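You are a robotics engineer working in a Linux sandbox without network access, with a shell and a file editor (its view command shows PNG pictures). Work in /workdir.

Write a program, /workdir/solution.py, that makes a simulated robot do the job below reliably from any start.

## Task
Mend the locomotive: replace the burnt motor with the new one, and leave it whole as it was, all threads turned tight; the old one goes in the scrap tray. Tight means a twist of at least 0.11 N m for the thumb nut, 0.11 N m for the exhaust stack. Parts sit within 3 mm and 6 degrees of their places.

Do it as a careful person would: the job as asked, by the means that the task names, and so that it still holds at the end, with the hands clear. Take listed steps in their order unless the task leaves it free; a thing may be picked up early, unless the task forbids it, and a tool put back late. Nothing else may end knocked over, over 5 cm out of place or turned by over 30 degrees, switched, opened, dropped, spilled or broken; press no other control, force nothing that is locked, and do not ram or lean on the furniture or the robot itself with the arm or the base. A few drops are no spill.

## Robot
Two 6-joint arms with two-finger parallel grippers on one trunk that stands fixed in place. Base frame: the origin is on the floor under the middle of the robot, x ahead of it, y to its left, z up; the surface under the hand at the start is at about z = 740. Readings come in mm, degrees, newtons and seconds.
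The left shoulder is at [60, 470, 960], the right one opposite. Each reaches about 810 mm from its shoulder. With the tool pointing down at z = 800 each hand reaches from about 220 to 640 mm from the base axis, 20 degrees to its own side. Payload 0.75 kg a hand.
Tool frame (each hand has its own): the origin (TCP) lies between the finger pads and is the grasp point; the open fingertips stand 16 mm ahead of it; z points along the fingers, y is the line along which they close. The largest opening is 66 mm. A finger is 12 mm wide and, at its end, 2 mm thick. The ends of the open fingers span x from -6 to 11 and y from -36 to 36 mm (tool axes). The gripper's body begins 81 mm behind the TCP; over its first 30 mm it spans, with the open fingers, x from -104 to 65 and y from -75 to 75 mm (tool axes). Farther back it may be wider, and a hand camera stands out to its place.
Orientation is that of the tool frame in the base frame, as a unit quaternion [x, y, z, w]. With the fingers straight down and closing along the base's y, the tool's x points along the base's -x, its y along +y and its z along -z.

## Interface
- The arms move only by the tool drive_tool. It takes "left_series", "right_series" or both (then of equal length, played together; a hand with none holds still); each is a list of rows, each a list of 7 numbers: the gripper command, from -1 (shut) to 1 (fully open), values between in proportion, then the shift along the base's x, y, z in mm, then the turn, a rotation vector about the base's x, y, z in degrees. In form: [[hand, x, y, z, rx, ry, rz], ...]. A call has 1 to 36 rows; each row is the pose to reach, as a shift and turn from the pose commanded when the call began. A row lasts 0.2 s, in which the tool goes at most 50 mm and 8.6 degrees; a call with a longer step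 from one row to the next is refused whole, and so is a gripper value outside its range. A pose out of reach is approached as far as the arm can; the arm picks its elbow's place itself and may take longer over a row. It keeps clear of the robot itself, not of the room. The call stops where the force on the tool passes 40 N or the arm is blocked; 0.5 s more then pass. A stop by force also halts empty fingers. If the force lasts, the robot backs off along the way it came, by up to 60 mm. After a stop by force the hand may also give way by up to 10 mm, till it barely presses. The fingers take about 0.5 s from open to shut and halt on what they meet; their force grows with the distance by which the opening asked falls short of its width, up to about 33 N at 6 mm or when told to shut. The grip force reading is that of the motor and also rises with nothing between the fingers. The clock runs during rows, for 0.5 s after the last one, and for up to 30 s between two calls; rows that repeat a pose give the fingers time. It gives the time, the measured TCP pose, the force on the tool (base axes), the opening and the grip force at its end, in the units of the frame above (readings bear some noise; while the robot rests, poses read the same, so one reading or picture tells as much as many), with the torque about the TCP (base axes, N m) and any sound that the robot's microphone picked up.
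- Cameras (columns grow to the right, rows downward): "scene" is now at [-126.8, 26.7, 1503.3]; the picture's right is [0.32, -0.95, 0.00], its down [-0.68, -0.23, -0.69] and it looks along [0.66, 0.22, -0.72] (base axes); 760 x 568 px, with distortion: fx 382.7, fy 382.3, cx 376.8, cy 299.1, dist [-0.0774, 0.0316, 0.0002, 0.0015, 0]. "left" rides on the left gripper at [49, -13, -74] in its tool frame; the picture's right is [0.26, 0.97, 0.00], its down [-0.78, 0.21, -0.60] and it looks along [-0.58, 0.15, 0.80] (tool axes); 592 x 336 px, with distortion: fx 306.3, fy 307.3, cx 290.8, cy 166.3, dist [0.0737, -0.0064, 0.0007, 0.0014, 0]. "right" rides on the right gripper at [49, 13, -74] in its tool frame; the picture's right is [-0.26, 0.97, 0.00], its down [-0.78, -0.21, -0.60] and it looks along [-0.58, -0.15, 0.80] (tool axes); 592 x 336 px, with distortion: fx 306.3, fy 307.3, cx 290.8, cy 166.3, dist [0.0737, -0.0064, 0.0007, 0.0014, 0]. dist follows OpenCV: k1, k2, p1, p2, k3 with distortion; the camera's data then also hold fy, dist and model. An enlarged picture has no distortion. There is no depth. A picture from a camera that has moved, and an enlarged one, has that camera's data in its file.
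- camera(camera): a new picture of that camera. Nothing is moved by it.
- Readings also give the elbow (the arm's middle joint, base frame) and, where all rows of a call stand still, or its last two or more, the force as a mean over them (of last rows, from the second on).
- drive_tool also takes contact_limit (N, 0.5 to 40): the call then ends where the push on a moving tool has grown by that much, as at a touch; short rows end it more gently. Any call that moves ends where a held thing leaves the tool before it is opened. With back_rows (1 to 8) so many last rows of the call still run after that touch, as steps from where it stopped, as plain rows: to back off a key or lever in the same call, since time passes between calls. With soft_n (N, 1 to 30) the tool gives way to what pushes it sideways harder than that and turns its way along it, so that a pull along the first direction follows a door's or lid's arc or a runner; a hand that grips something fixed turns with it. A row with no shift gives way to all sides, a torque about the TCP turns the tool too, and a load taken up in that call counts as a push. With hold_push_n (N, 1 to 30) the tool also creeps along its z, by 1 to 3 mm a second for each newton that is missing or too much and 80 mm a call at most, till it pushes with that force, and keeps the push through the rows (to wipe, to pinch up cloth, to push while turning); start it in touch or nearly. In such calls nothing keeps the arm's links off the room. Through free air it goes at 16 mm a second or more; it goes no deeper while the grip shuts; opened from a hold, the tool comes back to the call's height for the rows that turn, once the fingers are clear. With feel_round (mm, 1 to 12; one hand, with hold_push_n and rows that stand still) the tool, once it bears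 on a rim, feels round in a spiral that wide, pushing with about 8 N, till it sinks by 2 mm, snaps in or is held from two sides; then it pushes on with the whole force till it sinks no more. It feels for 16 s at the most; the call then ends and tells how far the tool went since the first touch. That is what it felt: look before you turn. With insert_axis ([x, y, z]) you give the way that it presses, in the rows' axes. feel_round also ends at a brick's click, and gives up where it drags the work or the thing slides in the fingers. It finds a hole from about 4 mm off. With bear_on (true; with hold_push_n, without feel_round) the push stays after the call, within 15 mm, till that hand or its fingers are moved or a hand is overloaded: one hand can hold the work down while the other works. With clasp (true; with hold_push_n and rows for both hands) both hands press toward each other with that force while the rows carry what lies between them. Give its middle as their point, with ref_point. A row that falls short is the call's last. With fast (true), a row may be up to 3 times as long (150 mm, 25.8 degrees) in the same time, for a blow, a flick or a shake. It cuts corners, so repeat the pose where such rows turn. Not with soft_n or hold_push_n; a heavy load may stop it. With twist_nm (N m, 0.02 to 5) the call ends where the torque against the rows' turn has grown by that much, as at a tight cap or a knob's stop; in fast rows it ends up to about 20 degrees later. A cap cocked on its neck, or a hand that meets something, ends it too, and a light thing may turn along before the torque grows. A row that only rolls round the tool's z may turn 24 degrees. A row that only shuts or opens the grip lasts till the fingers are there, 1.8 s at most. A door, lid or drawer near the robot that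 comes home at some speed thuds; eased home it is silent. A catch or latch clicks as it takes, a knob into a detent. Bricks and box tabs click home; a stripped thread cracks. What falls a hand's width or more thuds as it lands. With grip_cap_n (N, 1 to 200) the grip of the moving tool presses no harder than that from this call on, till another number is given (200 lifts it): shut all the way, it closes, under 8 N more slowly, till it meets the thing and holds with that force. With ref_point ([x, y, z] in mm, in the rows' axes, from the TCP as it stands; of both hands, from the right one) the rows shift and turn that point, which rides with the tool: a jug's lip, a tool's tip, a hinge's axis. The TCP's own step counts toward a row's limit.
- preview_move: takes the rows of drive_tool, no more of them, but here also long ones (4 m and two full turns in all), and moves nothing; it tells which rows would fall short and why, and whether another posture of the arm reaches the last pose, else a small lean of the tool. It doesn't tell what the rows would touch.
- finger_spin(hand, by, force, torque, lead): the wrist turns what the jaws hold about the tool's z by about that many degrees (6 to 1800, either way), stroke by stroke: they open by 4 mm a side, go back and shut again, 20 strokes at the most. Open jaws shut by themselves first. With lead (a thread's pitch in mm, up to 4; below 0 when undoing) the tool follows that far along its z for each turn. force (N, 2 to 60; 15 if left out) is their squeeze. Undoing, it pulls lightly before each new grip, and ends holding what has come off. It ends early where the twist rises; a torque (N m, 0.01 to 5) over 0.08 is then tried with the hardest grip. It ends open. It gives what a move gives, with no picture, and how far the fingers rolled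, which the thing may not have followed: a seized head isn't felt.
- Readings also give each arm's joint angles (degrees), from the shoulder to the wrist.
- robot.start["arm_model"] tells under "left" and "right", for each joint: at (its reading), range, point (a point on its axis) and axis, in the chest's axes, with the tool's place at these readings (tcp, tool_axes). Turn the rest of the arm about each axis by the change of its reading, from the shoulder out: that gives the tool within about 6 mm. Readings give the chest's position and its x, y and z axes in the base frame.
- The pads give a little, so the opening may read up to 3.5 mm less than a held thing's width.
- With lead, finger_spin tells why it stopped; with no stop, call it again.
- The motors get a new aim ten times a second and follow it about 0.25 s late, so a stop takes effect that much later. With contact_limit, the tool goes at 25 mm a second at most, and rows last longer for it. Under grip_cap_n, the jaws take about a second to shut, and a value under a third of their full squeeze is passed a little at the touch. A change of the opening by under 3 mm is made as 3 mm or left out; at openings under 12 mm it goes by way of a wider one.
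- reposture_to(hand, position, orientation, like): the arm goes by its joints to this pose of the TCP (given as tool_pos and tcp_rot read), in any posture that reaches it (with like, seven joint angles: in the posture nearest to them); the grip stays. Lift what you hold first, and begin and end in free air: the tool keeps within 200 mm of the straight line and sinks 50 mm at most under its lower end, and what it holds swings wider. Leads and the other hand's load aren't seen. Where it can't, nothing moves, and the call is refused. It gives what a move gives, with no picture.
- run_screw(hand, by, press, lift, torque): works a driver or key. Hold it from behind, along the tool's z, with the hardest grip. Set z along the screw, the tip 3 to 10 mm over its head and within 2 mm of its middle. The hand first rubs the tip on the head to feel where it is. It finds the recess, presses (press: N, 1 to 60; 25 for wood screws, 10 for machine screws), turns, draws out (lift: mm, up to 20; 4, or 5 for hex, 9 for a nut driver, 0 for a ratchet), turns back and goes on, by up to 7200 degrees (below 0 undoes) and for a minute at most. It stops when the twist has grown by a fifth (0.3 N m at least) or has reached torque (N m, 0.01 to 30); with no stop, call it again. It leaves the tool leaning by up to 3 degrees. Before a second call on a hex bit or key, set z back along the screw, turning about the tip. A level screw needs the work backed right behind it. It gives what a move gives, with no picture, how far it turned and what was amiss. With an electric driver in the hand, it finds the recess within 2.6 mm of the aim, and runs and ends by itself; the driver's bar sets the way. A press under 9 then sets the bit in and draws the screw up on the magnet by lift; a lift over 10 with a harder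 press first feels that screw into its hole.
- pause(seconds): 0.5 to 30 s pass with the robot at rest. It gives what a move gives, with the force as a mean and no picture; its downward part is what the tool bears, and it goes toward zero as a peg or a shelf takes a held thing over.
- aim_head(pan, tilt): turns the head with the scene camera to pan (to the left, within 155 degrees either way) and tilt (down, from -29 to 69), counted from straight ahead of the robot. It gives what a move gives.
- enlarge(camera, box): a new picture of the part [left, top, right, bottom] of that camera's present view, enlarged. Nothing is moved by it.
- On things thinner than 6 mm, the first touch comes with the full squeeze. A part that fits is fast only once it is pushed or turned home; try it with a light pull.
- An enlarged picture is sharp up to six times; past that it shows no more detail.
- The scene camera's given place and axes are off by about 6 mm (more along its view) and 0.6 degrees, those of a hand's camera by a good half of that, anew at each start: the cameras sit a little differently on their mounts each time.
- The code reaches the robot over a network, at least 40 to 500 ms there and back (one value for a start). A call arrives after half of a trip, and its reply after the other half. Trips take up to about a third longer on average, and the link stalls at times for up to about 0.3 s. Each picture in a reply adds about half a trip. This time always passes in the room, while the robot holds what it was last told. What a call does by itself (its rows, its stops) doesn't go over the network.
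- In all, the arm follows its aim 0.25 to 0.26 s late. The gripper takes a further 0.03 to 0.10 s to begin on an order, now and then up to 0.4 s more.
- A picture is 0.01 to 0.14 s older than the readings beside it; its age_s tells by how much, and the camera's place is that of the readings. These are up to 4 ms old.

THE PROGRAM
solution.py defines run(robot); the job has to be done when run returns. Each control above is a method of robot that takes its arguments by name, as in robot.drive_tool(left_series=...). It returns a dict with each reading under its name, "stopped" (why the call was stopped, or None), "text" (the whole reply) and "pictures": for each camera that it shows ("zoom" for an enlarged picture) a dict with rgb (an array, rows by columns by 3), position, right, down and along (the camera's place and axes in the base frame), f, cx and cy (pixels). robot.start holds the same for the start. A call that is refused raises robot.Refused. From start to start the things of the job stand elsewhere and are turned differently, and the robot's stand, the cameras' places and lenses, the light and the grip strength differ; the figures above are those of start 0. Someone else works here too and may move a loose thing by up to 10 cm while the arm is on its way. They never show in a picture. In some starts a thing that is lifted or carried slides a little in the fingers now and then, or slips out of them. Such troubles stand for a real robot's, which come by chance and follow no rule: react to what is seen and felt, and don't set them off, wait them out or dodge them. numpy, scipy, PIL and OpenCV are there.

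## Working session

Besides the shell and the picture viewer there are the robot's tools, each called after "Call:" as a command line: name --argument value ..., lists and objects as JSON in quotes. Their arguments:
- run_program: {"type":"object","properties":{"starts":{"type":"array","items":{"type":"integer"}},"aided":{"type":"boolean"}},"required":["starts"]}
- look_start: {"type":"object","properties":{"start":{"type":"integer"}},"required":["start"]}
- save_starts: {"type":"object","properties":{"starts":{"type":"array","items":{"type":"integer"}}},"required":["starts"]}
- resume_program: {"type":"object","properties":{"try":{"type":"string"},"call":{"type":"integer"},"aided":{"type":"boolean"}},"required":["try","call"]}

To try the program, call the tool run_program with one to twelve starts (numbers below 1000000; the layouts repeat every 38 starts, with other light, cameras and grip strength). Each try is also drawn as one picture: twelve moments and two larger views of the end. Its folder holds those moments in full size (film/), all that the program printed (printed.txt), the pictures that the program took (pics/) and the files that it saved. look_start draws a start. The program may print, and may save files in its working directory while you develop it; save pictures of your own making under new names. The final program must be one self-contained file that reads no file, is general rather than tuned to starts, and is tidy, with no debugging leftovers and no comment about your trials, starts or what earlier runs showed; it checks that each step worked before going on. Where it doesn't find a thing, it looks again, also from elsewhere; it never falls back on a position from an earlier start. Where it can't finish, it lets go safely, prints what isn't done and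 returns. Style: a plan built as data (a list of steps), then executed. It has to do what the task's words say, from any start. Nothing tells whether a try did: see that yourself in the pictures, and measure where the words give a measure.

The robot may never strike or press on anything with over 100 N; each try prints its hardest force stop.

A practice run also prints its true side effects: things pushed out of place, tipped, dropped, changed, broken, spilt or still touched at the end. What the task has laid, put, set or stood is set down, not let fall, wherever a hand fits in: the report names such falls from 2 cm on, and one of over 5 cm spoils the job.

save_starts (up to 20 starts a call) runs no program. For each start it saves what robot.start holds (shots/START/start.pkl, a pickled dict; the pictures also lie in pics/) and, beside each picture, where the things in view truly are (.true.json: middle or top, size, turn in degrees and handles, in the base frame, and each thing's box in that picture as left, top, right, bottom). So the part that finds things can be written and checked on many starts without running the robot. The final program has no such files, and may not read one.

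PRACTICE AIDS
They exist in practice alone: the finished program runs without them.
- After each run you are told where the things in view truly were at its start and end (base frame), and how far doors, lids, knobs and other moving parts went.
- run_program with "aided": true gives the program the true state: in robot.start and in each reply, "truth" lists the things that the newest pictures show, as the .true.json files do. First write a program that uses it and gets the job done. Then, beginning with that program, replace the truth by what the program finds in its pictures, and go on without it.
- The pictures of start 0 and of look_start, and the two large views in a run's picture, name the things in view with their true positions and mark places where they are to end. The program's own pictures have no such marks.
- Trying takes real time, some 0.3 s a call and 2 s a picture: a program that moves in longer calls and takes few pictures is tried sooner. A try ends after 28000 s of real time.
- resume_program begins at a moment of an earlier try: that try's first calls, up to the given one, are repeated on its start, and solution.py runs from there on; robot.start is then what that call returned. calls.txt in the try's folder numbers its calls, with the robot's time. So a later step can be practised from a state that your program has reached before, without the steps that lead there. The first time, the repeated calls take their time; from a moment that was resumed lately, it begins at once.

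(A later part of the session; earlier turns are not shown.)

```bash
cd /workdir; cat dev/parts.py; cat dev/harness.py; cat dev/build.py dev/off.py dev/trace2.py
```

```text
from vis import *
from dataclasses import dataclass


# ---------------------------------------------------------------- the things
# Work frame: the origin lies on the floor under the middle of the chassis, y points to the cab's end, z up.
# A loose part has its own frame, with the origin in the middle of its foot.

TABLE_TOP, BOARD_TOP, DECK_TOP, TRAY_FLOOR = 740.0, 752.0, 794.0, 4.0
OVER_BOARD = BOARD_TOP + 22         # a foot that is higher does not rest on the board
BOARD_X, BOARD_Y = (-190.0, 120.0), (-380.0, 380.0)
GREY, WOOD, BEECH, SLEEPER = (135, 132, 130), (170, 130, 90), (175, 135, 85), (70, 52, 45)
BRASS, DULL_BRASS, STEEL, LEAD = (215, 170, 60), (130, 95, 26), (160, 155, 150), (150, 150, 165)
BLACK, SLATE, RED, GREEN, WHITE = (45, 43, 45), (85, 84, 90), (160, 50, 45), (55, 105, 60), (200, 192, 188)
TOP_COLOURS = [WOOD, SLATE, LEAD, GREEN]        # of the tops that a part may come to lie on, the board's aside
TOP_LEVELS = [BOARD_TOP, TABLE_TOP, DECK_TOP, 803.3, 834.0, 856.0]


def around(half, middle=0.0):
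    return middle - half, middle + half


def board_solids():
    solids = [(box(around(1000), around(1000), (700, TABLE_TOP)), WOOD), (box(BOARD_X, BOARD_Y, (TABLE_TOP, BOARD_TOP)), GREY),
              (box(around(20.1, 25), around(20.1, 190.4), (BOARD_TOP, 770)), BEECH), (drum(4.7, (769, 770.05), (25, 190.4), 12), SLEEPER)]
    solids += [(box(around(35.9), around(5.1, 29.1 * k), (BOARD_TOP, 755.2)), SLEEPER) for k in range(-4, 5)]
    for s in (-1, 1):
        solids += [(box(around(2, 17.5 * s), around(125.3), (755.2, 760)), BRASS),
                   (box(around(39.6), around(1.4, 109.5 * s), (BOARD_TOP, 771)), BEECH)]
        solids += [(box(around(8, 37.9 * t), around(8.9, 72.8 * s), (BOARD_TOP, 779.2)), BEECH) for t in (-1, 1)]
    return solids


def chassis_solids():
    solids = [(box(around(42.25), around(104.2), (792, DECK_TOP)), SLATE), (box(around(38.9), around(104.2), (782.3, 792)), BLACK),
              (box(around(27), around(104.2), (766, 782.3)), BLACK),
              (np.vstack([box(around(36.7), around(22.6, 72.2), [DECK_TOP]), box(around(34.3), around(20.2, 72.2), [803.3])]), WOOD),
              (drum(5.4, (793, 794.05), (0, -14), 14), (15, 15, 15)),
              (drum(2.8, (DECK_TOP, 852.7), (0, -86.1), 12), DULL_BRASS), (drum(2, (852.7, 866.5), (0, -86.1), 10), STEEL)]
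    for s in (-1, 1):
        solids += [(box(around(41.7), (104.2 * s, 107.4 * s), (766.8, DECK_TOP)), RED),
                   (box(around(11.8), (107.4 * s, 114.2 * s), (781.5, 790.7)), BLACK),
                   (box(around(38.8), around(6.3, 35.5 * s), (778.9, 788)), BRASS),
                   (box(around(8), around(1.4, 68 * s - 28.3), (DECK_TOP, 798.3)), BLACK),
                   (drum(4, (DECK_TOP, 824), (0, 32 * s - 14), 12), DULL_BRASS), (drum(2, (824, 844), (0, 32 * s - 14), 10), STEEL)]
        solids += [(box(around(1.4, 22 * s), around(8, y), (DECK_TOP, 798.3)), BLACK) for y in (22.1, -82.3)]
    inner, outer = (drum(radius, (DECK_TOP, 800.3), (0, -14), 16).reshape(2, 16, 3) for radius in (12.3, 15.45))
    return solids + [(np.vstack([ring[:, [k - 1, k]].reshape(-1, 3) for ring in (inner, outer)]), (225, 218, 205)) for k in range(16)]


def cab_solids():
    arch = [(41.3 * t, 104.2 - 8.1 * t * t) for t in np.linspace(-1, 1, 11)] + [(-41.3, 94.1), (41.3, 94.1)]
    solids = [(box(around(39.2), around(25.05), (0, 95)), GREEN), (np.array([(x, y, z) for y in around(27.15) for x, z in arch]), WHITE),
              (box(around(27.9), (-35.9, -25.05), (62.2, 65.1)), GREEN), (box(around(39.6), around(10.1), (29.5, 42.7)), (200, 110, 70)),
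              (box(around(39.5), around(18.3), (57.6, 87.3)), BRASS), (box(around(39.7), around(16.45), (59.45, 85.45)), BLACK)]
    for s in (-1, 1):
        solids += [(box(around(12.3, 18.1 * s), around(25.35), (69.5, 89.4)), BRASS),
                   (box(around(10.45, 18.1 * s), around(25.55), (71.35, 87.55)), BLACK)]
    return solids


def bonnet_solids():
    solids = [(box(around(26.1), around(72.1), (0, 62)), GREEN), (box(around(20.1), (-72.9, -72.1), (7.8, 54.4)), (110, 80, 35)),
              (drum(3.2, (61, 62.05), (0, -58), 12), (15, 20, 15))]
    return solids + [(box(around(27.1), around(1.25, y), (19.6, 26.6)), BRASS) for y in (28.3, -15.9, -60.1)]


def motor_solids(can, cap):
    return [(drum(12.05, (15, 40.3)), can), (drum(12.05, (40.3, 45)), cap), (drum(3.8, (0, 15), sides=12), DULL_BRASS)]


def tray_solids():
    corners = [drum(radius, [z], (x, y), 12) for radius, z in ((4.5, 0), (6.3, 2.5), (7, 22)) for x in (-38, 38) for y in (-48, 48)]
    return [(np.vstack(corners), (150, 50, 45))]


def finger_solids(s):
    tip = [(9.4, -0.1, 16.2), (9.4, 1.6, 16.2), (-0.5, -0.1, 15.7), (-0.5, 1.6, 15.7),
           (15.2, 4.55, -30), (18.6, 21.9, -30), (-16.8, 4.4, -30), (-16.8, 21.9, -30)]
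    root = [(15.2, 4, -30.1), (19, 23, -30.1), (-17, 4, -30.1), (-17, 23, -30.1), (-32, 7.5, -70), (-32, 45, -70), (26, 5, -70), (26, 45, -70)]
    knuckle = drum(12, (4, 46), (15, -46), 12)[:, [0, 2, 1]]
    return [(np.array(corners) * (1, s, 1), colour) for corners, colour in ((tip, (35, 32, 30)), (root, None), (knuckle, None))]


BOARD, CHASSIS = Shape(board_solids()), Shape(chassis_solids())
FINGERS = {s: Shape(finger_solids(s)) for s in (-1, 1)}
BACKDROP = Shape([(box(around(900), around(900), (400, 410)), (400, 400, 400))])
ROUND = tuple(range(0, 360, 30))


@dataclass
class Part:
    shape: Shape
    colour: tuple               # a colour that tells it from the board ...
    mark: tuple                 # ... and the middle of what has it
    likeness: tuple = (0,)      # turns about its upright axis that leave it alike
    place: tuple = None         # its foot on the chassis
    hold: float = 0.0           # the height at which the pads take it ...
    spins: tuple = (0,)         # ... with the tool turned by one of these
    width: float = 0.0          # between the pads
    opening: float = 0.0        # of the fingers that come and go
    entry: float = 0.0          # how far over its place it meets its guides ...
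    key: tuple = (0, 0, 0)      # ... with this point
    lift: float = 0.0           # how far over its place it is clear of the rest
    thread: float = 0.0         # degrees for which its thread surely holds

    @property
    def bounds(self):
        return np.array([self.shape.corners.min(0), self.shape.corners.max(0)])


def nut(y):
    shape = Shape([(drum(10, (4, 12)), (150, 115, 40)), (drum(5.5, (0, 4), sides=14), DULL_BRASS), (drum(2.3, (11, 12.05), sides=12), (70, 45, 12))])
    return Part(shape, (190, 145, 40), (0, 0, 9), ROUND, (0, y, 834), 11, (0,), 20, 34, 12, lift=32, thread=2130)


def motor(can, cap, colour, mark):
    return Part(Shape(motor_solids(can, cap)), colour, mark, ROUND, (0, -14, 779), 33, (0,), 24, 40, 15, lift=45)


PARTS = {
    "cab": Part(Shape(cab_solids()), GREEN, (0, 0, 45), (0,), (0, 72.3, DECK_TOP), 82, (0, 180), 52, 66, 10, lift=78),
    "stack": Part(Shape([(drum(7.9, (0, 30)), (30, 30, 30)), (drum(9.55, (30, 33)), (150, 115, 40)), (drum(6.8, (32, 33.1)), BLACK)]),
                  (45, 42, 38), (0, 0, 17), ROUND, (0, -86.1, 856), 13, (0,), 16, 42, 12, lift=32, thread=1650),
    "bonnet": Part(Shape(bonnet_solids()), GREEN, (0, 0, 40), (0,), (0, -28.1, DECK_TOP), 42, (90, -90), 52, 66, 14, (0, -15, 25), 90),
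    "rear nut": nut(18),
    "front nut": nut(-46),
    "ballast": Part(Shape([(box(around(14.9), around(42), (0, 10)), LEAD)] + [(drum(3.1, (9, 10.05), (0, y), 12), BLACK) for y in (-32, 32)]),
                    (120, 120, 138), (0, 0, 8), (0, 180), (0, -14, 824), 9, (90,), 30, 46, 22, lift=42),
    "burnt motor": motor((75, 50, 32), (75, 70, 72), (65, 50, 42), (0, 0, 32)),
    "new motor": motor((165, 160, 158), (200, 70, 60), (190, 62, 55), (0, 0, 43)),
    "tray": Part(Shape(tray_solids()), (150, 50, 45), (0, 0, 14), (0, 180)),
}

# Boxes (low corner, high corner) that the gripper keeps out of: the board and what is fixed on it, and what may stand round it.
FIXED_BOXES = np.array([[(-1000, -1000, 700), (1000, 1000, BOARD_TOP)], [(5, 170, 740), (45, 211, 770)],
                        [(-46, -126, 740), (46, 126, DECK_TOP)], [(-37, 49, 740), (37, 95, 804)],
                        [(-4, 14, 740), (4, 22, 846)], [(-4, -50, 740), (4, -42, 846)], [(-3, -89, 740), (3, -83, 868)],
                        [(185, -1000, 740), (1000, 1000, 1010)], [(-1000, 490, 740), (1000, 1000, 880)],
                        [(-1000, -1000, 740), (1000, -490, 880)]], float)
TRUNK = np.array([(-1000, -1000, 740), (200, 1000, 842)], float)         # in the base frame
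"""dev harness: logging, overlays, checkpoints"""
import sys, time, pickle, os, traceback, inspect
sys.path.insert(0,'/workdir/dev')
import numpy as np, cv2
import world as W, job as J, arm as A
from job import *
from dbg import draw
np.set_printoptions(precision=1,suppress=True,linewidth=200)
OUT=open('out.txt','w'); T0=time.time(); DRV=[]
def say(*a): print(*a,file=OUT,flush=True)
NAMES={'locomotive cab':'cab','engine bonnet':'bonnet','exhaust stack':'stack','locomotive chassis':'chassis','scrap tray':'tray','locomotive project board':'board'}
class Counter:
    def __init__(s,robot): s.r=robot; s.n=0; s.start=robot.start; s.Refused=robot.Refused; s.last=robot.start; s.truth={}; s.C=None; s.note(robot.start)
    def note(s,r):
        s.fresh=[]
        for t in r.get('truth') or []:
            if 'centre' in t:
                k=NAMES.get(t['name'],t['name']); s.truth[k]=t; s.fresh.append(k)
                if k=='chassis' and s.C is None: s.C=np.array(t['centre'])*(1,1,0)
    def __getattr__(s,name):
        def f(**kw):
            r=getattr(s.r,name)(**kw); s.n+=1; s.note(r)
            if 'left_tool_pos' in r: s.last=r
            if r.get('stopped'): say('   STOP',s.n,name,r['stopped'][:260])
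            snd=[l for l in r.get('text','').split('\n') if 'sound' in l.lower() or 'heard' in l.lower()]
            if snd: say('   SOUND',s.n,snd)
            return r
        return f
    def tell(s,*keys):
        return '; '.join('%s %s y%d t%d'%(k,np.array(t['centre'])-s.C,t['yaw'],t['tilt']) for k,t in s.truth.items() if any(x in k for x in keys) and s.C is not None)
VERBOSE=False; R=None; SAVE=True; CNT=[0]
_match=W.match
def match(view,things,names,pivot,sigma,**o):
    F=_match(view,things,names,pivot,sigma,**o)
    st=[f.function for f in inspect.stack(0)[1:4]]
    if 'search' in st[:2]: return F
    tag='loco' if 'chassis' in names else str(sorted(names)[0])
    if st[0]=='follow_loco' and F.score>.45 and np.abs(F.x).max()<.5: return F
    if st[0]!='confirm' or st[1]=='check_fitted' or F.score<.42 or np.abs(F.x[:2]).max()>4:
        say('   %d %s/%s %s x'%(R.n,st[1],st[0],tag),F.x,'s%.2f n%d'%(F.score,F.count))
    if SAVE and (st[0]!='confirm' or st[1]=='check_fitted' or F.score<.5):
        B=[(sh,F.motion@T if k in names else T) for k,(sh,T) in things.items()]
        im=draw(view,B,[i for i,k in enumerate(things) if k in names],k=1,text='%d %s %.2f'%(R.n,tag,F.score)); CNT[0]+=1
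        os.makedirs('ov',exist_ok=True); cv2.imwrite('ov/%04d_%d_%s.jpg'%(R.n,CNT[0]%10,tag.replace(' ','')),im[...,::-1])
    return F
W.match=match
def wrap(cls,name,post):
    f=getattr(cls,name)
    def g(s,*a,**k):
        n0=R.n; r=f(s,*a,**k); post(s,r,n0,*a,**k); return r
    g.__name__=name; setattr(cls,name,g)
def tilt(T): return np.degrees(np.arcsin(T[:2,2]))
wrap(Hand,'ease',lambda h,r,n0,goal,point,*a,**k: (R.n>n0+2 or inspect.stack(0)[2].function=='seat') and say('   %d ease x%d miss'%(R.n,R.n-n0),apply(h.pose,point)-goal))
wrap(Hand,'plumb',lambda h,r,n0,goal,point,*a,**k: inspect.stack(0)[2].function in ('seat','comes_off') and say('   %d plumb x%d miss'%(R.n,R.n-n0),apply(h.pose,point)-goal))
wrap(Hand,'set_gap',lambda h,r,n0,gap: gap==0 and say('   %d shut gap %.1f pad'%(R.n,h.gap),apply(h.pose,PAD),'tilt',tilt(h.pose)))
wrap(Hand,'roll',lambda h,r,n0,*a,**k: h.grip<-.9 and say('   %d rolled to %.0f gap %.1f pad'%(R.n,h.q[5],h.gap),apply(h.pose,PAD),'tilt',tilt(h.pose),'M %.2f'%h.torque))
def _pressed(h,r,n0,*a,**k):
    held=M.world.held
    say('   %d press'%R.n,a,k,'foot',(h.pose@held[2])[:3,3] if held else apply(h.pose,PAD),'F',r[h.name+'_contact_force'],'|',' / '.join(l for l in r['text'].split('\n') if not l.startswith(("left joints","right joints",'left_','right_','chest','head','truth','time')))[:300])
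wrap(Hand,'press',_pressed)
wrap(Planner,'transfer',lambda p,r,n0,name,*a,**k: r and say('   plan',name,r[0].name,'pitch %.0f'%np.degrees(np.arccos(-r[1][2,2])),'J6',[round(r[0].joints_for(T@r[1])[5]) for T in r[2:]],'stretch',[round(r[0].stretch(T@r[1])) for T in r[2:]],'to',r[3][:3,3],'lean',tilt(r[2]@r[1]),tilt(r[3]@r[1])))
wrap(Planner,'screwing',lambda p,r,n0,name: say('   screwing',name,r[0].name,'lean %.1f'%np.degrees(np.arccos(min(1,-r[1][2,2]))),'stretch %.0f'%r[0].stretch(pose(PARTS[name].place)@r[1])))
wrap(Planner,'viewpoint',lambda p,r,n0,h,T,t: say('   viewpoint',(r-T)[:2,3]))
GOAL=[None]; _steer=Hand.steer
def steer(h,goal,point,*a):
    GOAL[0]=(np.array(goal),np.array(point)); _steer(h,goal,point,*a); GOAL[0]=None
Hand.steer=steer
_drive=Hand.drive
def drive(h,rows,slack,**o):
    q0,s0=h.q.copy(),h.slack.copy()
    try: return _drive(h,rows,slack,**o)
    finally: DRV.append(dict(n=R.n,hand=h.name,q0=q0,s0=s0,q1=h.q.copy(),rows=np.array(rows),slack=np.array(slack),opt=o,by=inspect.stack(0)[2].function,held=M.world.held[1] if M.world.held else None,grip=h.grip,s1=h.slack.copy(),F=R.last[h.name+'_contact_force'],M=R.last[h.name+'_moment'],T=h.pose,gap=h.gap,rest=h.command()[1],t=R.last['time'],goal=GOAL[0]))
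Hand.drive=drive
A.print=J.print=lambda *a: (say('!!',R.n,*a),say(''.join(traceback.format_exc(limit=-4).splitlines(True)[1:-1:3])),save('t%d'%R.n))
def _over(w,r,n0): h,name,g=w.held; say('   %d hangs at'%R.n,offset(pose(PARTS[name].place),h.pose@g))
wrap(World,'sight_over_place',_over)
wrap(World,'height_over_place',lambda w,r,n0,*a: say('   %d over place %.1f'%(R.n,r)))
def save(tag):
    w=M.world
    d=dict(n=R.n,C=R.C,hands=[{k:v for k,v in h.__dict__.items() if k!='robot'} for h in M.hands],world={k:v for k,v in w.__dict__.items() if k not in('robot','hands','held')},held=w.held and (w.held[0].name,)+w.held[1:],
           extra={k:v for k,v in M.__dict__.items() if k not in ('hands','world','planner','troubles')})
    pickle.dump(d,open(tag+'.pkl','wb')); say('== saved',tag,'call',R.n,'t',R.last['time'],'real %.0f'%(time.time()-T0)); pickle.dump(DRV,open('drv.pkl','wb'))
def begin(robot,state=None):
    global R,M
    R=Counter(robot)
    if state:
        d=pickle.load(open(state,'rb'))
        if 'arm_model' not in R.start: R.start={**pickle.load(open('/workdir/shots/11/start.pkl','rb')),**R.start}
    M=Mender(R)
    if state:
        R.n=d['n']; R.C=d['C']
        for h,s in zip(M.hands,d['hands']): h.__dict__.update({'last_read':s['q'],**s})
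        M.world.__dict__.update(d['world']); M.__dict__.update(d['extra'])
        if d['held']: M.world.held=([h for h in M.hands if h.name==d['held'][0]][0],)+tuple(d['held'][1:])
    return R,M
def steps(first,last):
    for k in range(first,last):
        action,name=J.PLAN[k]; say('STEP',k,action.__name__,name)
        M.perform(action,name)
        say('   at',M.world.at[name][:3,3] if name in M.world.at else None,'| true',R.tell(name.split()[-1] if 'motor' not in name else name)); save('s%d'%k)
def guarded(f):
    def run(robot):
        try: f(robot)
        except Exception: say(traceback.format_exc(limit=-5)); save('fail')
    return run
"""concatenate the modules into one file"""
import re,sys
HEAD='''"""Mend the locomotive: take it apart, scrap the burnt motor, fit the new one and put all back with the threads tight.

Things are found by fitting the edges of simple solid models to the cameras' pictures. The same fits correct the arms'
readings, and a model of the joints' friction lets the soft arms be steered to a fraction of a millimetre.
PLAN, at the end, lists the steps. Units are mm, degrees, N and N m.
"""
import copy
import itertools
import math
from dataclasses import dataclass

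import cv2
import numpy as np
from scipy.spatial import ConvexHull
from scipy.spatial.transform import Rotation
'''
out=HEAD
for m in ('vis','parts','arm','world','job'):
    s=open('/workdir/dev/%s.py'%m).read()
    out+='\n\n'+s[s.index('# ------'):].rstrip()+'\n'
open(sys.argv[1] if len(sys.argv)>1 else '/workdir/solution.py','w').write(out)
"""offline: load a checkpoint without a robot"""
import pickle, sys, time
from job import *
from dbg import draw
from mont import mont
np.set_printoptions(precision=2,suppress=True,linewidth=200)
class Fake:
    Refused=ValueError
    def __init__(s,n=11): s.start=pickle.load(open('/workdir/shots/%d/start.pkl'%n,'rb'))
def restore(f):
    d=pickle.load(open(f,'rb')); M=Mender(Fake())
    for h,s in zip(M.hands,d['hands']): h.__dict__.update(s)
    M.world.__dict__.update(d['world'])
    if d['held']: M.world.held=([h for h in M.hands if h.name==d['held'][0]][0],)+tuple(d['held'][1:])
    return M
def overlay(view,things,names,F,k=2):
    B=[(sh,F.motion@T if n in names else T) for n,(sh,T) in things.items()]
    return draw(view,B,[i for i,n in enumerate(things) if n in names],k=k,text='%.2f'%F.score)
import sys,pickle,numpy as np
sys.path.insert(0,'/workdir/dev')
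from job import *
np.set_printoptions(precision=2,suppress=True,linewidth=220,sign=' ',floatmode='fixed')
D=pickle.load(open('/workdir/runs/%s/drv.pkl'%sys.argv[1],'rb'))
for d in D:
    if int(sys.argv[2])<=d['n']<=int(sys.argv[3]):
        g=d['goal']; miss=apply(d['T'],g[1])-g[0] if g else None
        play=Hand.friction(None,d['q1'])[1]
        exp=d['slack']-(1-CREEP)*np.clip(d['slack'],-play,play)
        print(d['n'],d['by'][:6],len(d['rows']),'cmd',d['rows'][-1][:3].round(1),'s0',d['s0'][:5],'exp',exp[:5],'went',(d['q1']-d['q0'])[:5],'miss',None if miss is None else miss.round(1))
print('play',play,'q',d['q1'])
```

```bash
cd /workdir; cat dev/vis.py
```

```text
import math
import cv2
import numpy as np
from scipy.spatial import ConvexHull
from scipy.spatial.transform import Rotation


# ---------------------------------------------------------------- poses

def rot(vector):
    """Rotation matrix of a rotation vector in degrees."""
    return cv2.Rodrigues(np.radians(np.asarray(vector, float)))[0]


def rotvec(matrix):
    return np.degrees(Rotation.from_matrix(matrix[:3, :3]).as_rotvec())


def pose(position=(0, 0, 0), rotation=None):
    T = np.eye(4)
    T[:3, 3] = position
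    if rotation is not None:
        T[:3, :3] = rotation
    return T


def inv(T):
    return pose(-T[:3, :3].T @ T[:3, 3], T[:3, :3].T)


def apply(T, points):
    return np.asarray(points, float) @ T[:3, :3].T + T[:3, 3]


def twist(x, pivot):
    """The motion that turns by x[3:] about the pivot and shifts by x[:3]."""
    R = rot(x[3:])
    return pose(pivot - R @ pivot + x[:3], R)


def offset(A, B):
    """Shift and turn that lead from pose A to pose B."""
    return np.r_[B[:3, 3] - A[:3, 3], rotvec(B[:3, :3] @ A[:3, :3].T)]


# ---------------------------------------------------------------- shapes

def box(x, y, z):
    return np.array([(a, b, c) for a in x for b in y for c in z], float)


def drum(radius, z, at=(0, 0), sides=28):
    angles = np.arange(sides) * 2 * math.pi / sides
    radius = radius * (1 + 3.3 / sides ** 2)
    return np.array([(at[0] + radius * math.cos(a), at[1] + radius * math.sin(a), h) for h in z for a in angles])


class Shape:
    """A rigid thing made of convex solids, each given as (corners, colour). A solid without a colour only hides."""

    def __init__(self, solids):
        self.solids, corners, edges, normals = [], [], [], []
        count = 0
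        for points, colour in solids:
            hull = ConvexHull(points)
            planes = hull.equations
            middle = points.mean(0)
            unique = planes[np.unique(planes.round(4) + 0.0, axis=0, return_index=True)[1]]
            self.solids.append((unique, middle, np.linalg.norm(points - middle, axis=1).max(), colour))
            for a, face in enumerate(hull.simplices):
                for k, b in enumerate(hull.neighbors[a]):
                    if colour is not None and a < b and planes[a, :3] @ planes[b, :3] < 0.99999:
                        edges.append(np.delete(face, k) + count)
                        normals.append((planes[a, :3], planes[b, :3]))
            corners.append(points)
            count += len(points)
        self.corners = np.vstack(corners)
        self.edges = np.array(edges, int).reshape(-1, 2)
        self.normals = np.array(normals).reshape(-1, 2, 3)
        self.sharp = (self.normals[:, 0] * self.normals[:, 1]).sum(1) < 0.85


def cast(bodies, eye, rays):
    """Distance, shaded colour (NaN where unknown) and body index of what each unit ray meets first."""
    depth = np.full(len(rays), np.inf)
    colours = np.full((len(rays), 3), np.nan)
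    owner = np.full(len(rays), -1)
    for index, (shape, T) in enumerate(bodies):
        origin, local = apply(inv(T), eye), rays @ T[:3, :3]
        for planes, middle, radius, colour in shape.solids:
            reach = middle - origin
            span = reach @ reach - radius ** 2
            near = np.flatnonzero(local @ reach > (math.sqrt(span) if span > 0 else -np.inf))
            if not len(near):
                continue
            slope = local[near] @ planes[:, :3].T
            slope[np.abs(slope) < 1e-9] = 1e-9
            t = -(planes[:, :3] @ origin + planes[:, 3]) / slope
            entries = np.where(slope < 0, t, -np.inf)
            entry = entries.max(1)
            hit = (entry < np.where(slope > 0, t, np.inf).min(1)) & (entry > 0) & (entry < depth[near])
            near = near[hit]
            depth[near], owner[near] = entry[hit], index
            if colour is None:
                colours[near] = np.nan
            else:
                upward = planes[entries[hit].argmax(1), :3] @ T[2, :3]
                colours[near] = np.outer(0.65 + 0.35 * upward, colour)
    return depth, colours, owner


# ---------------------------------------------------------------- pictures

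TONES = np.array([[1 / 3, 1 / 3, 1 / 3], [1.6, -1.6, 0], [0.8, 0.8, -1.6]], np.float32)


def tones(rgb):
    """Log brightness and two colour ratios: their steps at an edge do not depend on the light's strength or cast."""
    return np.log(np.asarray(rgb, np.float32) + 20) @ TONES.T


class View:
    """A picture with its lens and the camera's pose (x right, y down, z along the view)."""

    def __init__(self, picture):
        self.rgb = np.asarray(picture["rgb"])
        self.height, self.width = self.rgb.shape[:2]
        self.f = picture["f"]
        self.K = np.array([[self.f, 0, picture["cx"]], [0, picture.get("fy", self.f), picture["cy"]], [0, 0, 1.0]])
        self.dist = np.array(picture.get("dist", np.zeros(5)), float)
        axes = np.array([picture["right"], picture["down"], picture["along"]], float).T
        self.pose = pose(picture["position"], Rotation.from_matrix(axes).as_matrix())
        self.smooth = cv2.GaussianBlur(self.rgb.astype(np.float32), (0, 0), 0.6)
        self.tones = tones(self.smooth)

    def project(self, points):
        local = apply(inv(self.pose), points)
        xy = local[..., :2] / np.maximum(local[..., 2:], 1e-6)
        x, y = np.clip(xy[..., 0], -1.8, 1.8), np.clip(xy[..., 1], -1.8, 1.8)
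        k1, k2, p1, p2, k3 = self.dist
        r2 = x * x + y * y
        gain = 1 + r2 * (k1 + r2 * (k2 + r2 * k3))
        bent = np.stack([x * gain + 2 * p1 * x * y + p2 * (r2 + 2 * x * x),
                         y * gain + 2 * p2 * x * y + p1 * (r2 + 2 * y * y)], -1)
        return bent * self.K.diagonal()[:2] + self.K[:2, 2]

    def rays(self, pixels):
        xy = cv2.undistortPoints(np.asarray(pixels, float).reshape(-1, 1, 2), self.K, self.dist)[:, 0]
        rays = np.c_[xy, np.ones(len(xy))] @ self.pose[:3, :3].T
        return rays / np.linalg.norm(rays, axis=1, keepdims=True)

    def on_level(self, pixels, z):
        """Where the rays of these pixels meet the level plane at height z."""
        eye, rays = self.pose[:3, 3], self.rays(pixels)
        return eye + rays * ((z - eye[2]) / rays[:, 2:])

    def inside(self, pixels, margin=0):
        return ((pixels >= margin) & (pixels <= np.array([self.width, self.height]) - 1 - margin)).all(-1)


def sample(image, pixels):
    pixels = pixels.astype(np.float32)
    return cv2.remap(image, pixels[..., 0], pixels[..., 1], cv2.INTER_LINEAR, borderMode=cv2.BORDER_REPLICATE)


# ---------------------------------------------------------------- fitting shapes to pictures

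def outline(view, bodies, wanted, spacing=4.0):
    """Points on the visible edges of the wanted bodies, with their normals in the picture and the tone step to expect."""
    eye = view.pose[:3, 3]
    found = []
    for index in wanted:
        shape, T = bodies[index]
        ends = shape.corners[shape.edges]
        facing = np.einsum("ekc,ec->ek", shape.normals, apply(inv(T), eye) - ends[:, 0]) > 0
        shown = np.flatnonzero((facing[:, 0] != facing[:, 1]) | (facing.all(1) & shape.sharp))
        if not len(shown):
            continue
        ends = apply(T, ends[shown])
        along = ends[:, 1] - ends[:, 0]
        length = np.linalg.norm(along, axis=1)
        closest = ends[:, 0] + along * np.clip(((eye - ends[:, 0]) * along).sum(1) / length ** 2, 0, 1)[:, None]
        steps = np.r_[0, np.cumsum(length * view.f / np.linalg.norm(closest - eye, axis=1) / spacing)]
        marks = np.arange(0.5, steps[-1])
        edge = np.searchsorted(steps, marks) - 1
        share = (marks - steps[edge]) / np.diff(steps)[edge]
        found.append(np.c_[ends[edge, 0] + along[edge] * share[:, None], along[edge] / length[edge, None],
                           np.full(len(edge), index), shown[edge], share])
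    found = np.vstack(found) if found else np.zeros((0, 9))
    found = found[((found[:, :3] - eye) @ view.pose[:3, 2] > 15) & view.inside(view.project(found[:, :3]), 3)]
    if not len(found):
        return found[:, :3], found[:, :2], found[:, :3], found[:, 6:]
    points = found[:, :3]
    pixels = view.project(points)
    tangent = view.project(points + 0.2 * found[:, 3:6]) - pixels
    normal = tangent[:, ::-1] * (1, -1) / (np.linalg.norm(tangent, axis=1, keepdims=True) + 1e-9)
    distance = np.linalg.norm(points - eye, axis=1)
    depth, colours, _ = cast(bodies, eye, np.vstack([(points - eye) / distance[:, None],
                                                     view.rays(pixels - 1.5 * normal), view.rays(pixels + 1.5 * normal)]))
    depth, colours = depth.reshape(3, -1), colours.reshape(3, -1, 3)
    step = tones(colours[2]) - tones(colours[1])
    keep = (depth[0] > distance - 0.15) & (np.linalg.norm(np.nan_to_num(step), axis=1) > 0.15)
    return points[keep], normal[keep], step[keep], found[keep, 6:]


def search_edges(view, pixels, normal, step, reach):
    """For each point: how far along its normal the picture shows the expected step, and how well it does (0 to 1)."""
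    shifts = np.arange(-reach - 2, reach + 2.1, 0.5)
    line = pixels[:, None] + normal[:, None] * shifts[:, None]
    profile = sample(view.tones, line)
    change = profile[:, 4:] - profile[:, :-4]
    size = np.linalg.norm(step, axis=1, keepdims=True)
    agreement = np.einsum("nsc,nc->ns", change, step / size)
    quality = np.tanh(np.maximum(agreement, 0) / (0.08 + 0.25 * size)) * np.clip(agreement / (np.linalg.norm(change, axis=2) + 1e-6), 0, 1)
    peak = (agreement[:, 2:-2] >= agreement[:, 1:-3]) & (agreement[:, 2:-2] >= agreement[:, 3:-1])
    rating = quality[:, 2:-2] * peak * np.exp(-0.5 * (shifts[4:-4] / (0.8 * reach)) ** 2)
    best = rating.argmax(1) + 2
    rows = np.arange(len(best))[:, None]
    plain = sample(view.smooth, line)
    slope = (plain[:, 3:-1] - plain[:, 1:-3])[rows, best[:, None] + np.arange(-2, 3)]
    weight = np.maximum(np.einsum("nsc,nc->ns", slope, slope[:, 2]), 0)
    weight = (weight - 0.8 * weight.min(1, keepdims=True)) + 1e-6
    fine = weight @ np.arange(-1, 1.1, 0.5) / weight.sum(1)
    return shifts[best + 2] + 1.2 * fine, quality[rows[:, 0], best] * (rating.max(1) > 0.1)


def jacobian(view, points, normal, pivot):
    base = view.project(points)
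    return np.stack([((view.project(apply(twist(0.02 * unit, pivot), points)) - base) * normal).sum(1) / 0.02
                     for unit in np.eye(6)], 1)


def coarse_guesses(view, points, normal, step, reach, turns, count):
    """The best few shifts and turns of the outline in the picture, as displacements of its points."""
    blur = max(1.2, reach / 14)
    stride = max(1, round(blur * 0.8))
    soft = cv2.GaussianBlur(view.tones, (0, 0), blur)
    gy, gx = np.gradient(soft * 2.5 * blur, axis=(0, 1))
    pad = int(reach) + 2
    field = np.pad(np.concatenate([gx, gy], 2), ((pad, pad), (pad, pad), (0, 0)))
    grid = np.arange(-(int(reach) // stride), int(reach) // stride + 1) * stride
    pick = np.unique(np.linspace(0, len(points) - 1, 260).astype(int))
    size = np.linalg.norm(step[pick], axis=1)
    probe = (normal[pick, :, None] * (step[pick] / size[:, None])[:, None]).reshape(-1, 6).astype(np.float32)
    pixels = view.project(points)
    middle = pixels.mean(0)
    guesses = []
    for turn in turns:
        turned = middle + (pixels - middle) @ rot((0, 0, turn))[:2, :2].T
        at = np.clip(turned[pick].round().astype(int), 0, (view.width - 1, view.height - 1)) + pad
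        patches = field[at[:, 1, None, None] + grid[:, None], at[:, 0, None, None] + grid]
        response = np.einsum("nyxc,nc->nyx", patches, probe) / (0.08 + 0.4 * size[:, None, None])
        score = np.tanh(response).clip(-0.3).mean(0).astype(np.float32)
        for y, x in np.argwhere(score == cv2.dilate(score, np.ones((5, 5)))):
            guesses.append((score[y, x], turned + (grid[x], grid[y]) - pixels))
    guesses.sort(key=lambda guess: -guess[0])
    chosen = []
    for _, shift in guesses[:60]:
        if all(np.abs(shift - other).max() > 3 * blur for other in chosen):
            chosen.append(shift)
    return chosen[:count]


class Fit:
    """The motion that lays some bodies on their edges in a picture; `score` is the share of the outline that was found."""

    def __init__(self, x, pivot, score=0.0, count=0, info=None):
        self.x, self.pivot, self.motion, self.score, self.count = x, pivot, twist(x, pivot), score, count
        self.info = np.zeros((6, 6)) if info is None else info

    def doubt(self, view):
        """The covariance of a small thing's shift and turn: its distance from the camera is the least sure."""
        ray = 0.015 * np.r_[self.pivot - view.pose[:3, 3], 0, 0, 0]
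        return np.linalg.inv(self.info + 0.05 * np.eye(6)) + 0.04 * np.eye(6) + np.outer(ray, ray)


def refine(view, bodies, moving, pivot, sigma, x, reaches):
    """Gauss-Newton on the edge distances, from the motion x, with a prior of the given spread around no motion."""
    prior = np.diag(1 / np.square(sigma))
    for reach in reaches:
        motion = twist(x, pivot)
        moved = [(shape, motion @ T if i in moving else T) for i, (shape, T) in enumerate(bodies)]
        points, normal, step, _ = outline(view, moved, moving)
        if len(points) < 8:
            return Fit(x, pivot)
        for _ in range(2):
            pixels = view.project(points)
            gap, quality = search_edges(view, pixels, normal, step, reach)
            J = jacobian(view, points, normal, pivot + x[:3])
            dx = np.zeros(6)
            for scale in (reach, reach / 2, reach / 4, reach / 4):
                weight = quality / (1 + ((gap - J @ dx) / scale) ** 2) ** 2
                info = (J.T * weight) @ J / (1.0 + 0.4 * reach) ** 2
                dx = np.linalg.solve(info + prior, (J.T * weight) @ gap / (1.0 + 0.4 * reach) ** 2 - prior @ x)
            points = apply(twist(dx, pivot + x[:3]), points)
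            x = np.r_[x[:3] + dx[:3], rotvec(rot(dx[3:]) @ rot(x[3:]))]
    support = quality * np.exp(-0.5 * ((gap - J @ dx) / 0.8) ** 2)
    return Fit(x, pivot, support.mean(), len(points), info)


def fit(view, bodies, moving, pivot, sigma, reach=0, turns=(0,), tries=3):
    """Move the given bodies together till they match the picture; with a reach (pixels), first search that far."""
    sigma, pivot = np.asarray(sigma, float), np.asarray(pivot, float)
    starts = [np.zeros(6)]
    points, normal, step, _ = outline(view, bodies, moving)
    if reach and len(points) >= 8:
        J = np.vstack([jacobian(view, points, np.tile(axis, (len(points), 1)), pivot) for axis in np.eye(2)])
        starts = [np.linalg.solve(J.T @ J / len(points) + np.diag(4 / sigma ** 2), J.T @ shift.T.ravel() / len(points))
                  for shift in coarse_guesses(view, points, normal, step, reach, turns, tries)]
    fits = [refine(view, bodies, moving, pivot, sigma, x, (8, 4) if reach > 15 else (4,)) for x in starts]
    best = max(fits, key=lambda f: f.score * f.count ** 0.25 * math.exp(-0.004 * np.sum((f.x / sigma) ** 2)))
    return refine(view, bodies, moving, pivot, sigma, best.x, (3, 2))
```

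```bash
cd /workdir; ls runs | tail -40; ls runs/043_start8 | head -50; grep -n -A60 "STEP 14" runs/043_start8/out.txt | cut -c1-260
```

```text
040_start4
040_start6
040_start7
040_start8
041_start1
041_start3
042_start0
042_start1
042_start2
042_start3
042_start4
042_start6
043_start0
043_start1
043_start12
043_start13
043_start16
043_start2
043_start4
043_start5
043_start8
043_start9
044_start1
044_start12
044_start13
044_start5
045_start1
045_start5
046_start1
047_start1
047_start12
047_start13
047_start5
048_start0
048_start1
048_start12
048_start13
048_start2
048_start4
start11.pkl
calls.txt
drv.pkl
film
film.png
out.txt
ov
pics
printed.txt
s0.pkl
s1.pkl
s10.pkl
s11.pkl
s12.pkl
s13.pkl
s14.pkl
s2.pkl
s3.pkl
s4.pkl
s5.pkl
s6.pkl
s7.pkl
s8.pkl
s9.pkl
solution.py
t1243.pkl
t632.pkl
441:STEP 14 put_on cab
442-   plan cab right pitch 6 J6 [-138, -124] stretch [279, 555] to [  0.   72.3 794. ] lean [ 6.  -0.1] [ 6. -0.]
443-   1243 sight_loose/sight cab x [ 3.7 -2.4 -0.8 -0.  -0.   0.1] s0.15 n141
444-!! 1243 Trouble with the cab: the cab is not where it was.
445-  File "/workdir/dev/job.py", line 434, in put_on
446-    self.take(hand, name, start, grasp)
447-    T = world.sight_loose(hand, hand.view(), name, T)
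448-
449-== saved t1243 call 1243 t 1763.6 real 1901
450-   plan cab right pitch 6 J6 [11, -124] stretch [276, 554] to [  0.   72.3 794. ] lean [-5.9 -1.1] [ 6. -0.]
451-   1272 sight_loose/sight cab x [-0.1  1.7 -0.  -0.1 -0.1  0. ] s0.59 n148
452-   1281 shut gap 49.6 pad [-112.7 -273.   832.6] tilt [-6. -1.]
453-   viewpoint [  0. -65.]
454-   1289 take_bearings/sight_loco loco x [-0.4  0.   0.1  0.  -0.1 -0.3] s0.73 n92
455-   1289 sight_held/sight cab x [ 0.1 -0.  -0.3  0.2  0.3  0. ] s0.62 n202
456-   1291 take_bearings/sight_loco loco x [ 0.2 -0.  -0.1 -0.1 -0.  -0.3] s0.88 n39
457-   1291 sight_held/sight cab x [ 0. -0.  0. -0. -0.  0.] s0.63 n202
458-   1292 g/sight_over_place loco x [-0.1 -0.1  0.  -0.  -0.   0. ] s0.53 n1390
459-   1292 sight_over_place/sight cab x [-0.8  1.  -0.4 -0.6  0.1  0.1] s0.52 n597
460-   1292 hangs at [-1.1  1.2 77.3 -0.4  0.1  0.3]
461-   1294 take_bearings/sight_loco loco x [-0.1  0.   0.1 -0.   0.  -0.1] s0.88 n19
462-   1294 sight_held/sight cab x [ 0.3 -1.   0.9  0.5 -0.  -0.1] s0.72 n198
463-   1295 g/sight_over_place loco x [-0.2 -0.1  0.  -0.  -0.   0.1] s0.50 n1241
464-   1295 sight_over_place/sight cab x [-0.4 -0.1 -0.5 -0.6  0.2  0.3] s0.39 n611
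465-   1295 hangs at [-2.4 -0.9 18.6  0.1 -0.1  0.2]
466-   1297 take_bearings/sight_loco loco x [-0.2  0.   0.2 -0.   0.  -0.1] s0.88 n16
467-   1297 sight_held/sight cab x [ 0.2  0.1  0.9  0.6 -0.2 -0.2] s0.71 n199
468-   1298 g/sight_over_place loco x [-0.2 -0.1  0.  -0.  -0.   0.1] s0.50 n1266
469-   1298 sight_over_place/sight cab x [-0.3 -0.  -0.5 -0.8  0.3  0. ] s0.39 n588
470-   1298 hangs at [ 2.5 -1.  20.8 -0.  -0.2 -0.4]
471-   1300 take_bearings/sight_loco loco x [-0.3  0.   0.2 -0.   0.  -0.1] s0.88 n17
472-   1300 sight_held/sight cab x [-0.3  0.1  1.1  0.7 -0.2 -0. ] s0.72 n200
473-   1301 g/sight_over_place loco x [-0.2 -0.1  0.  -0.  -0.   0.1] s0.50 n1252
474-   1301 sight_over_place/sight cab x [-0.4 -0.3 -0.7 -0.8  0.3 -0. ] s0.39 n586
475-   1301 hangs at [-0.4 -1.6 18.7 -0.4  0.3 -0. ]
476-   1307 ease x6 miss [0.2 0.5 1.4]
477-   1312 plumb x5 miss [ 1.3 -0.1  1.2]
478-   1313 press (4,) {} foot [  2.   72.5 793.5] F [1.8, 2.6, 7.2] | 
479-   1319 check_fitted/confirm cab x [ 0.3 -0.1 -0.  -0.   0.   0.3] s0.60 n607
480-   at [  0.   72.3 794. ] | true cab [  0.  76. 846.] y90 t0
481-== saved s14 call 1322 t 1902.0 real 2079
```

```bash
cd /workdir; grep -n -A70 "STEP 14" runs/043_start4/out.txt | cut -c1-260; cat runs/043_start4/printed.txt | tail -20
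```

```text
400:STEP 14 put_on cab
401-   plan cab left pitch 18 J6 [-107, -119] stretch [316, 555] to [  0.   72.3 794. ] lean [18.1 -0.1] [18. -0.]
402-   1212 sight_loose/sight cab x [11.8  0.8 -1.9 -0.  -0.   0.1] s0.05 n117
403-!! 1212 Trouble with the cab: the cab is not where it was.
404-  File "/workdir/dev/job.py", line 434, in put_on
405-    self.take(hand, name, start, grasp)
406-    T = world.sight_loose(hand, hand.view(), name, T)
407-
408-== saved t1212 call 1212 t 1706.7 real 1737
409-   plan cab left pitch 18 J6 [-111, -119] stretch [406, 555] to [  0.   72.3 794. ] lean [18.  -0.8] [18. -0.]
410-   1227 sight_loose/sight cab x [ 0.2 -3.8 -0.1 -0.  -0.1 -0.4] s0.46 n152
411-   1229 sight_loose/sight cab x [-0.  -0.3  0.1 -0.  -0.1 -0. ] s0.49 n148
412-   1242 ease x6 miss [-1.4  0.4 -0. ]
413-   1243 shut gap 49.8 pad [-82.7 184.4 834.1] tilt [17.7 -0.4]
414-   viewpoint [ 0. 65.]
415-   1250 take_bearings/sight_loco loco x [4.  0.7 0.1 0.2 0.3 0.1] s0.61 n199
416-   1250 sight_held/sight cab x [-0.9 -0.   0.9  0.2 -0.3 -0.1] s0.65 n189
417-   1252 take_bearings/sight_loco loco x [-0.2 -0.5  1.   0.2 -0.1 -0.2] s0.57 n194
418-   1252 sight_held/sight cab x [ 0. -0. -0.  0.  0. -0.] s0.66 n188
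419-   1253 g/sight_over_place loco x [ 0.  -0.1 -0.  -0.   0.  -0. ] s0.47 n1716
420-   1253 sight_over_place/sight cab x [ 0.6  0.  -0.2 -0.1  0.5  0.3] s0.33 n690
421-   1253 hangs at [-2.4 -2.8 76.4 -0.   0.5 -0.1]
422-   1255 take_bearings/sight_loco loco x [ 1.5 -0.4  1.2  0.1 -0.   0.1] s0.50 n164
423-   1255 sight_held/sight cab x [-1.   0.1  0.2  0.4  4.9 -0.1] s0.48 n191
424-   1256 g/sight_over_place loco x [ 2.1 -0.3  0.  -0.   0.   0.1] s0.39 n1602
425-   1256 sight_over_place/sight cab x [ 1.   0.2  0.5 -0.6  0.1 -0.1] s0.23 n656
426-   1256 hangs at [ 4.5 -9.2 60.7 -2.8  1.3 -0.6]
427-   STOP 1257 drive_tool stopped in row 4 (left hand): the force on the tool passed its limit at 42 N (the readings are from after the stop); the commanded pose is now the measured one
428-!! 1258 Trouble with the cab: stopped in row 4 (left hand): the force on the tool passed its limit at 42 N (the readings are from after the stop); the commanded pose is now the measured one.
429-  File "/workdir/dev/arm.py", line 248, in move
430-  File "/workdir/dev/arm.py", line 225, in follow
431-  File "/workdir/dev/harness.py", line 71, in drive
432-  File "/workdir/dev/arm.py", line 204, in drive
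433-
434-== saved t1258 call 1258 t 1787.0 real 1836
435-   1262 sight_held/sight cab x [-0.5 -0.1  1.1 -0.6  3.9  0.2] s0.49 n195
436-   1264 press (3,) {} foot [-63.9 293.9 751.3] F [0.0, 1.3, 7.9] | stops so far: 1, the hardest at 42 N
437-   plan cab left pitch 18 J6 [-119, -119] stretch [343, 557] to [  0.   72.3 794. ] lean [18.  -0.1] [18. -0.]
438-   1277 sight_loose/sight cab x [-0.5  1.7 -2.  -0.  -0.1 -0.2] s0.46 n146
439-   1286 shut gap 49.8 pad [-63.  293.9 830.7] tilt [18.3  0.2]
440-   viewpoint [ 0. 65.]
441-   1293 take_bearings/sight_loco loco x [-0.2  0.2 -1.1  0.2  0.4 -0.1] s0.66 n197
442-   1293 sight_held/sight cab x [-0.9 -0.9  0.9  0.2 -0.4 -0.1] s0.67 n196
443-   1295 take_bearings/sight_loco loco x [-0.1 -0.4  1.3  0.1 -0.  -0.2] s0.55 n177
444-   1295 sight_held/sight cab x [-0.  -0.  -0.  -0.1  0.1 -0. ] s0.65 n195
445-   1296 g/sight_over_place loco x [ 0.  -0.1 -0.  -0.  -0.  -0. ] s0.49 n1702
446-   1296 sight_over_place/sight cab x [ 1.1 -0.   0.2  0.   0.4  0.1] s0.34 n670
447-   1296 hangs at [ 0.8  0.6 76.6 -0.1  0.   0.2]
448-   1298 take_bearings/sight_loco loco x [-0.3 -0.   0.3 -0.   0.4 -0.1] s0.68 n121
449-   1298 sight_held/sight cab x [-0.4  0.1 -0.7  0.2  0.1 -0. ] s0.49 n196
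450-   1299 g/sight_over_place loco x [ 0.  -0.1 -0.  -0.  -0.  -0. ] s0.41 n1514
451-   1299 sight_over_place/sight cab x [ 0.5 -0.6  0.1 -0.3  0.4 -0.2] s0.15 n630
452-   1299 hangs at [ 0.6  1.8 19.1  0.6 -0.   0.4]
453-   1305 ease x6 miss [-0.6 -0.2  2.4]
454-   1310 plumb x5 miss [-0.4  0.1  0.8]
455-   1311 press (4,) {} foot [ -0.2  72.4 795.6] F [1.2, -6.3, 5.1] | stops so far: 1, the hardest at 42 N
456-   1317 check_fitted/confirm cab x [-0.3  0.3 -0.  -0.  -0.  -0.4] s0.64 n651
457-   at [  0.   72.3 794. ] | true cab [  0.  67. 846.] y-91 t0
458-== saved s14 call 1320 t 1869.3 real 1943
```

```bash
cd /workdir; ls runs/043_start4/ov | tail -50 | tr '\n' ' '; echo; ls runs/043_start8/ov | tail -40 | tr '\n' ' '; cat dev/mont.py; grep -n "true cab" runs/043_start4/out.txt runs/043_start8/out.txt; cat runs/043_start4/calls.txt | sed -n 1200,1260p | cut -c1-150
```

```text
1051_8_loco.jpg 1051_9_bonnet.jpg 1053_0_loco.jpg 1053_1_bonnet.jpg 1054_2_loco.jpg 1054_3_bonnet.jpg 1073_4_bonnet.jpg 1080_5_stack.jpg 1097_6_loco.jpg 1097_7_stack.jpg 1099_8_loco.jpg 1099_9_stack.jpg 1100_0_loco.jpg 1100_1_stack.jpg 1102_2_loco.jpg 1102_3_stack.jpg 1103_4_loco.jpg 1103_5_stack.jpg 1119_6_loco.jpg 1119_7_loco.jpg 1135_8_loco.jpg 1152_9_loco.jpg 1168_0_loco.jpg 1186_1_loco.jpg 1212_2_cab.jpg 1227_3_cab.jpg 1229_4_cab.jpg 1250_5_loco.jpg 1250_6_cab.jpg 1252_7_loco.jpg 1252_8_cab.jpg 1253_0_cab.jpg 1253_9_loco.jpg 1255_1_loco.jpg 1255_2_cab.jpg 1256_3_loco.jpg 1256_4_cab.jpg 1262_5_cab.jpg 1277_6_cab.jpg 1293_7_loco.jpg 1293_8_cab.jpg 1295_0_cab.jpg 1295_9_loco.jpg 1296_1_loco.jpg 1296_2_cab.jpg 1298_3_loco.jpg 1298_4_cab.jpg 1299_5_loco.jpg 1299_6_cab.jpg 1317_7_cab.jpg 
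1085_5_bonnet.jpg 1104_6_bonnet.jpg 1111_7_stack.jpg 1113_8_stack.jpg 1128_0_stack.jpg 1128_9_loco.jpg 1130_1_loco.jpg 1130_2_stack.jpg 1131_3_loco.jpg 1131_4_stack.jpg 1133_5_loco.jpg 1133_6_stack.jpg 1134_7_loco.jpg 1134_8_stack.jpg 1151_9_loco.jpg 1167_0_loco.jpg 1184_1_loco.jpg 1200_2_loco.jpg 1218_3_loco.jpg 1243_4_cab.jpg 1272_5_cab.jpg 1289_6_loco.jpg 1289_7_cab.jpg 1291_8_loco.jpg 1291_9_cab.jpg 1292_0_loco.jpg 1292_1_cab.jpg 1294_2_loco.jpg 1294_3_cab.jpg 1295_4_loco.jpg 1295_5_cab.jpg 1297_6_loco.jpg 1297_7_cab.jpg 1298_8_loco.jpg 1298_9_cab.jpg 1300_0_loco.jpg 1300_1_cab.jpg 1301_2_loco.jpg 1301_3_cab.jpg 1319_4_cab.jpg import sys
from PIL import Image, ImageDraw
def mont(files,out='/tmp/m.png',cols=3,w=592):
    ims=[Image.open(f).convert('RGB') if isinstance(f,str) else Image.fromarray(f) for f in files]
    ims=[im.resize((w,round(im.height*w/im.width)),Image.LANCZOS) if im.width!=w else im for im in ims]
    h=max(im.height for im in ims); rows=(len(ims)+cols-1)//cols
    W=Image.new('RGB',(min(cols,len(ims))*w,rows*h))
    for i,im in enumerate(ims):
        ImageDraw.Draw(im).text((3,3),files[i].split('/')[-1] if isinstance(files[i],str) else str(i),fill=(255,255,0))
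        W.paste(im,((i%cols)*w,(i//cols)*h))
    W.save(out)
if __name__=='__main__':
    mont(sys.argv[3:],cols=int(sys.argv[1]),w=int(sys.argv[2]))
runs/043_start4/out.txt:22:   at [-117.3  275.8  752. ] | true cab [-119.  270.  804.] y-90 t0
runs/043_start4/out.txt:457:   at [  0.   72.3 794. ] | true cab [  0.  67. 846.] y-91 t0
runs/043_start8/out.txt:20:   at [ -93.  -213.3  752. ] | true cab [ -93. -217.  804.] y-90 t0
runs/043_start8/out.txt:480:   at [  0.   72.3 794. ] | true cab [  0.  76. 846.] y90 t0
1200 1686.4 s reposture_to
1201 1687.5 s drive_tool
1202 1689.2 s drive_tool
1203 1690.1 s drive_tool
1204 1695.6 s drive_tool
1205 1696.4 s reposture_to
1206 1696.6 s enlarge
1207 1696.8 s enlarge
1208 1697.0 s enlarge
1209 1699.6 s drive_tool
1210 1705.6 s drive_tool
1211 1706.7 s drive_tool
1212 1706.8 s camera
1213 1708.1 s drive_tool
1214 1709.8 s drive_tool
1215 1715.9 s drive_tool
1216 1716.8 s reposture_to
1217 1716.9 s enlarge
1218 1717.1 s enlarge
1219 1717.4 s enlarge
1220 1738.1 s drive_tool
1221 1738.9 s drive_tool
1222 1739.0 s camera
1223 1743.7 s drive_tool
1224 1744.6 s reposture_to
1225 1750.9 s drive_tool
1226 1752.0 s drive_tool
1227 1752.1 s camera
1228 1753.2 s drive_tool
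1229 1753.5 s camera
1230 1755.2 s drive_tool
1231 1756.2 s drive_tool
1232 1757.5 s drive_tool
1233 1758.5 s drive_tool
1234 1759.8 s drive_tool
1235 1761.0 s drive_tool
1236 1762.5 s drive_tool
1237 1763.8 s drive_tool
1238 1764.8 s drive_tool
1239 1765.9 s drive_tool
1240 1766.9 s drive_tool
1241 1768.0 s drive_tool
1242 1768.9 s drive_tool
1243 1770.5 s drive_tool
1244 1771.7 s drive_tool
1245 1772.8 s drive_tool
1246 1773.8 s drive_tool
1247 1774.7 s drive_tool
1248 1775.9 s drive_tool
1249 1777.2 s drive_tool
1250 1777.4 s camera
1251 1779.9 s drive_tool
1252 1780.1 s camera
1253 1780.8 s enlarge
1254 1783.2 s drive_tool
1255 1783.3 s camera
1256 1784.0 s enlarge
1257 1786.1 s drive_tool
1258 1787.0 s reposture_to
1259 1789.7 s drive_tool
1260 1792.0 s drive_tool
```

```bash
cd /workdir; python dev/mont.py 3 592 runs/043_start4/ov/1212_2_cab.jpg runs/043_start4/ov/1227_3_cab.jpg runs/043_start4/ov/1253_0_cab.jpg runs/043_start4/ov/1256_4_cab.jpg runs/043_start8/ov/1243_4_cab.jpg runs/043_start8/ov/1272_5_cab.jpg; grep -n -i "moved\|someone\|slip" runs/043_start*/printed.txt | head
```

```text
(no output)
```

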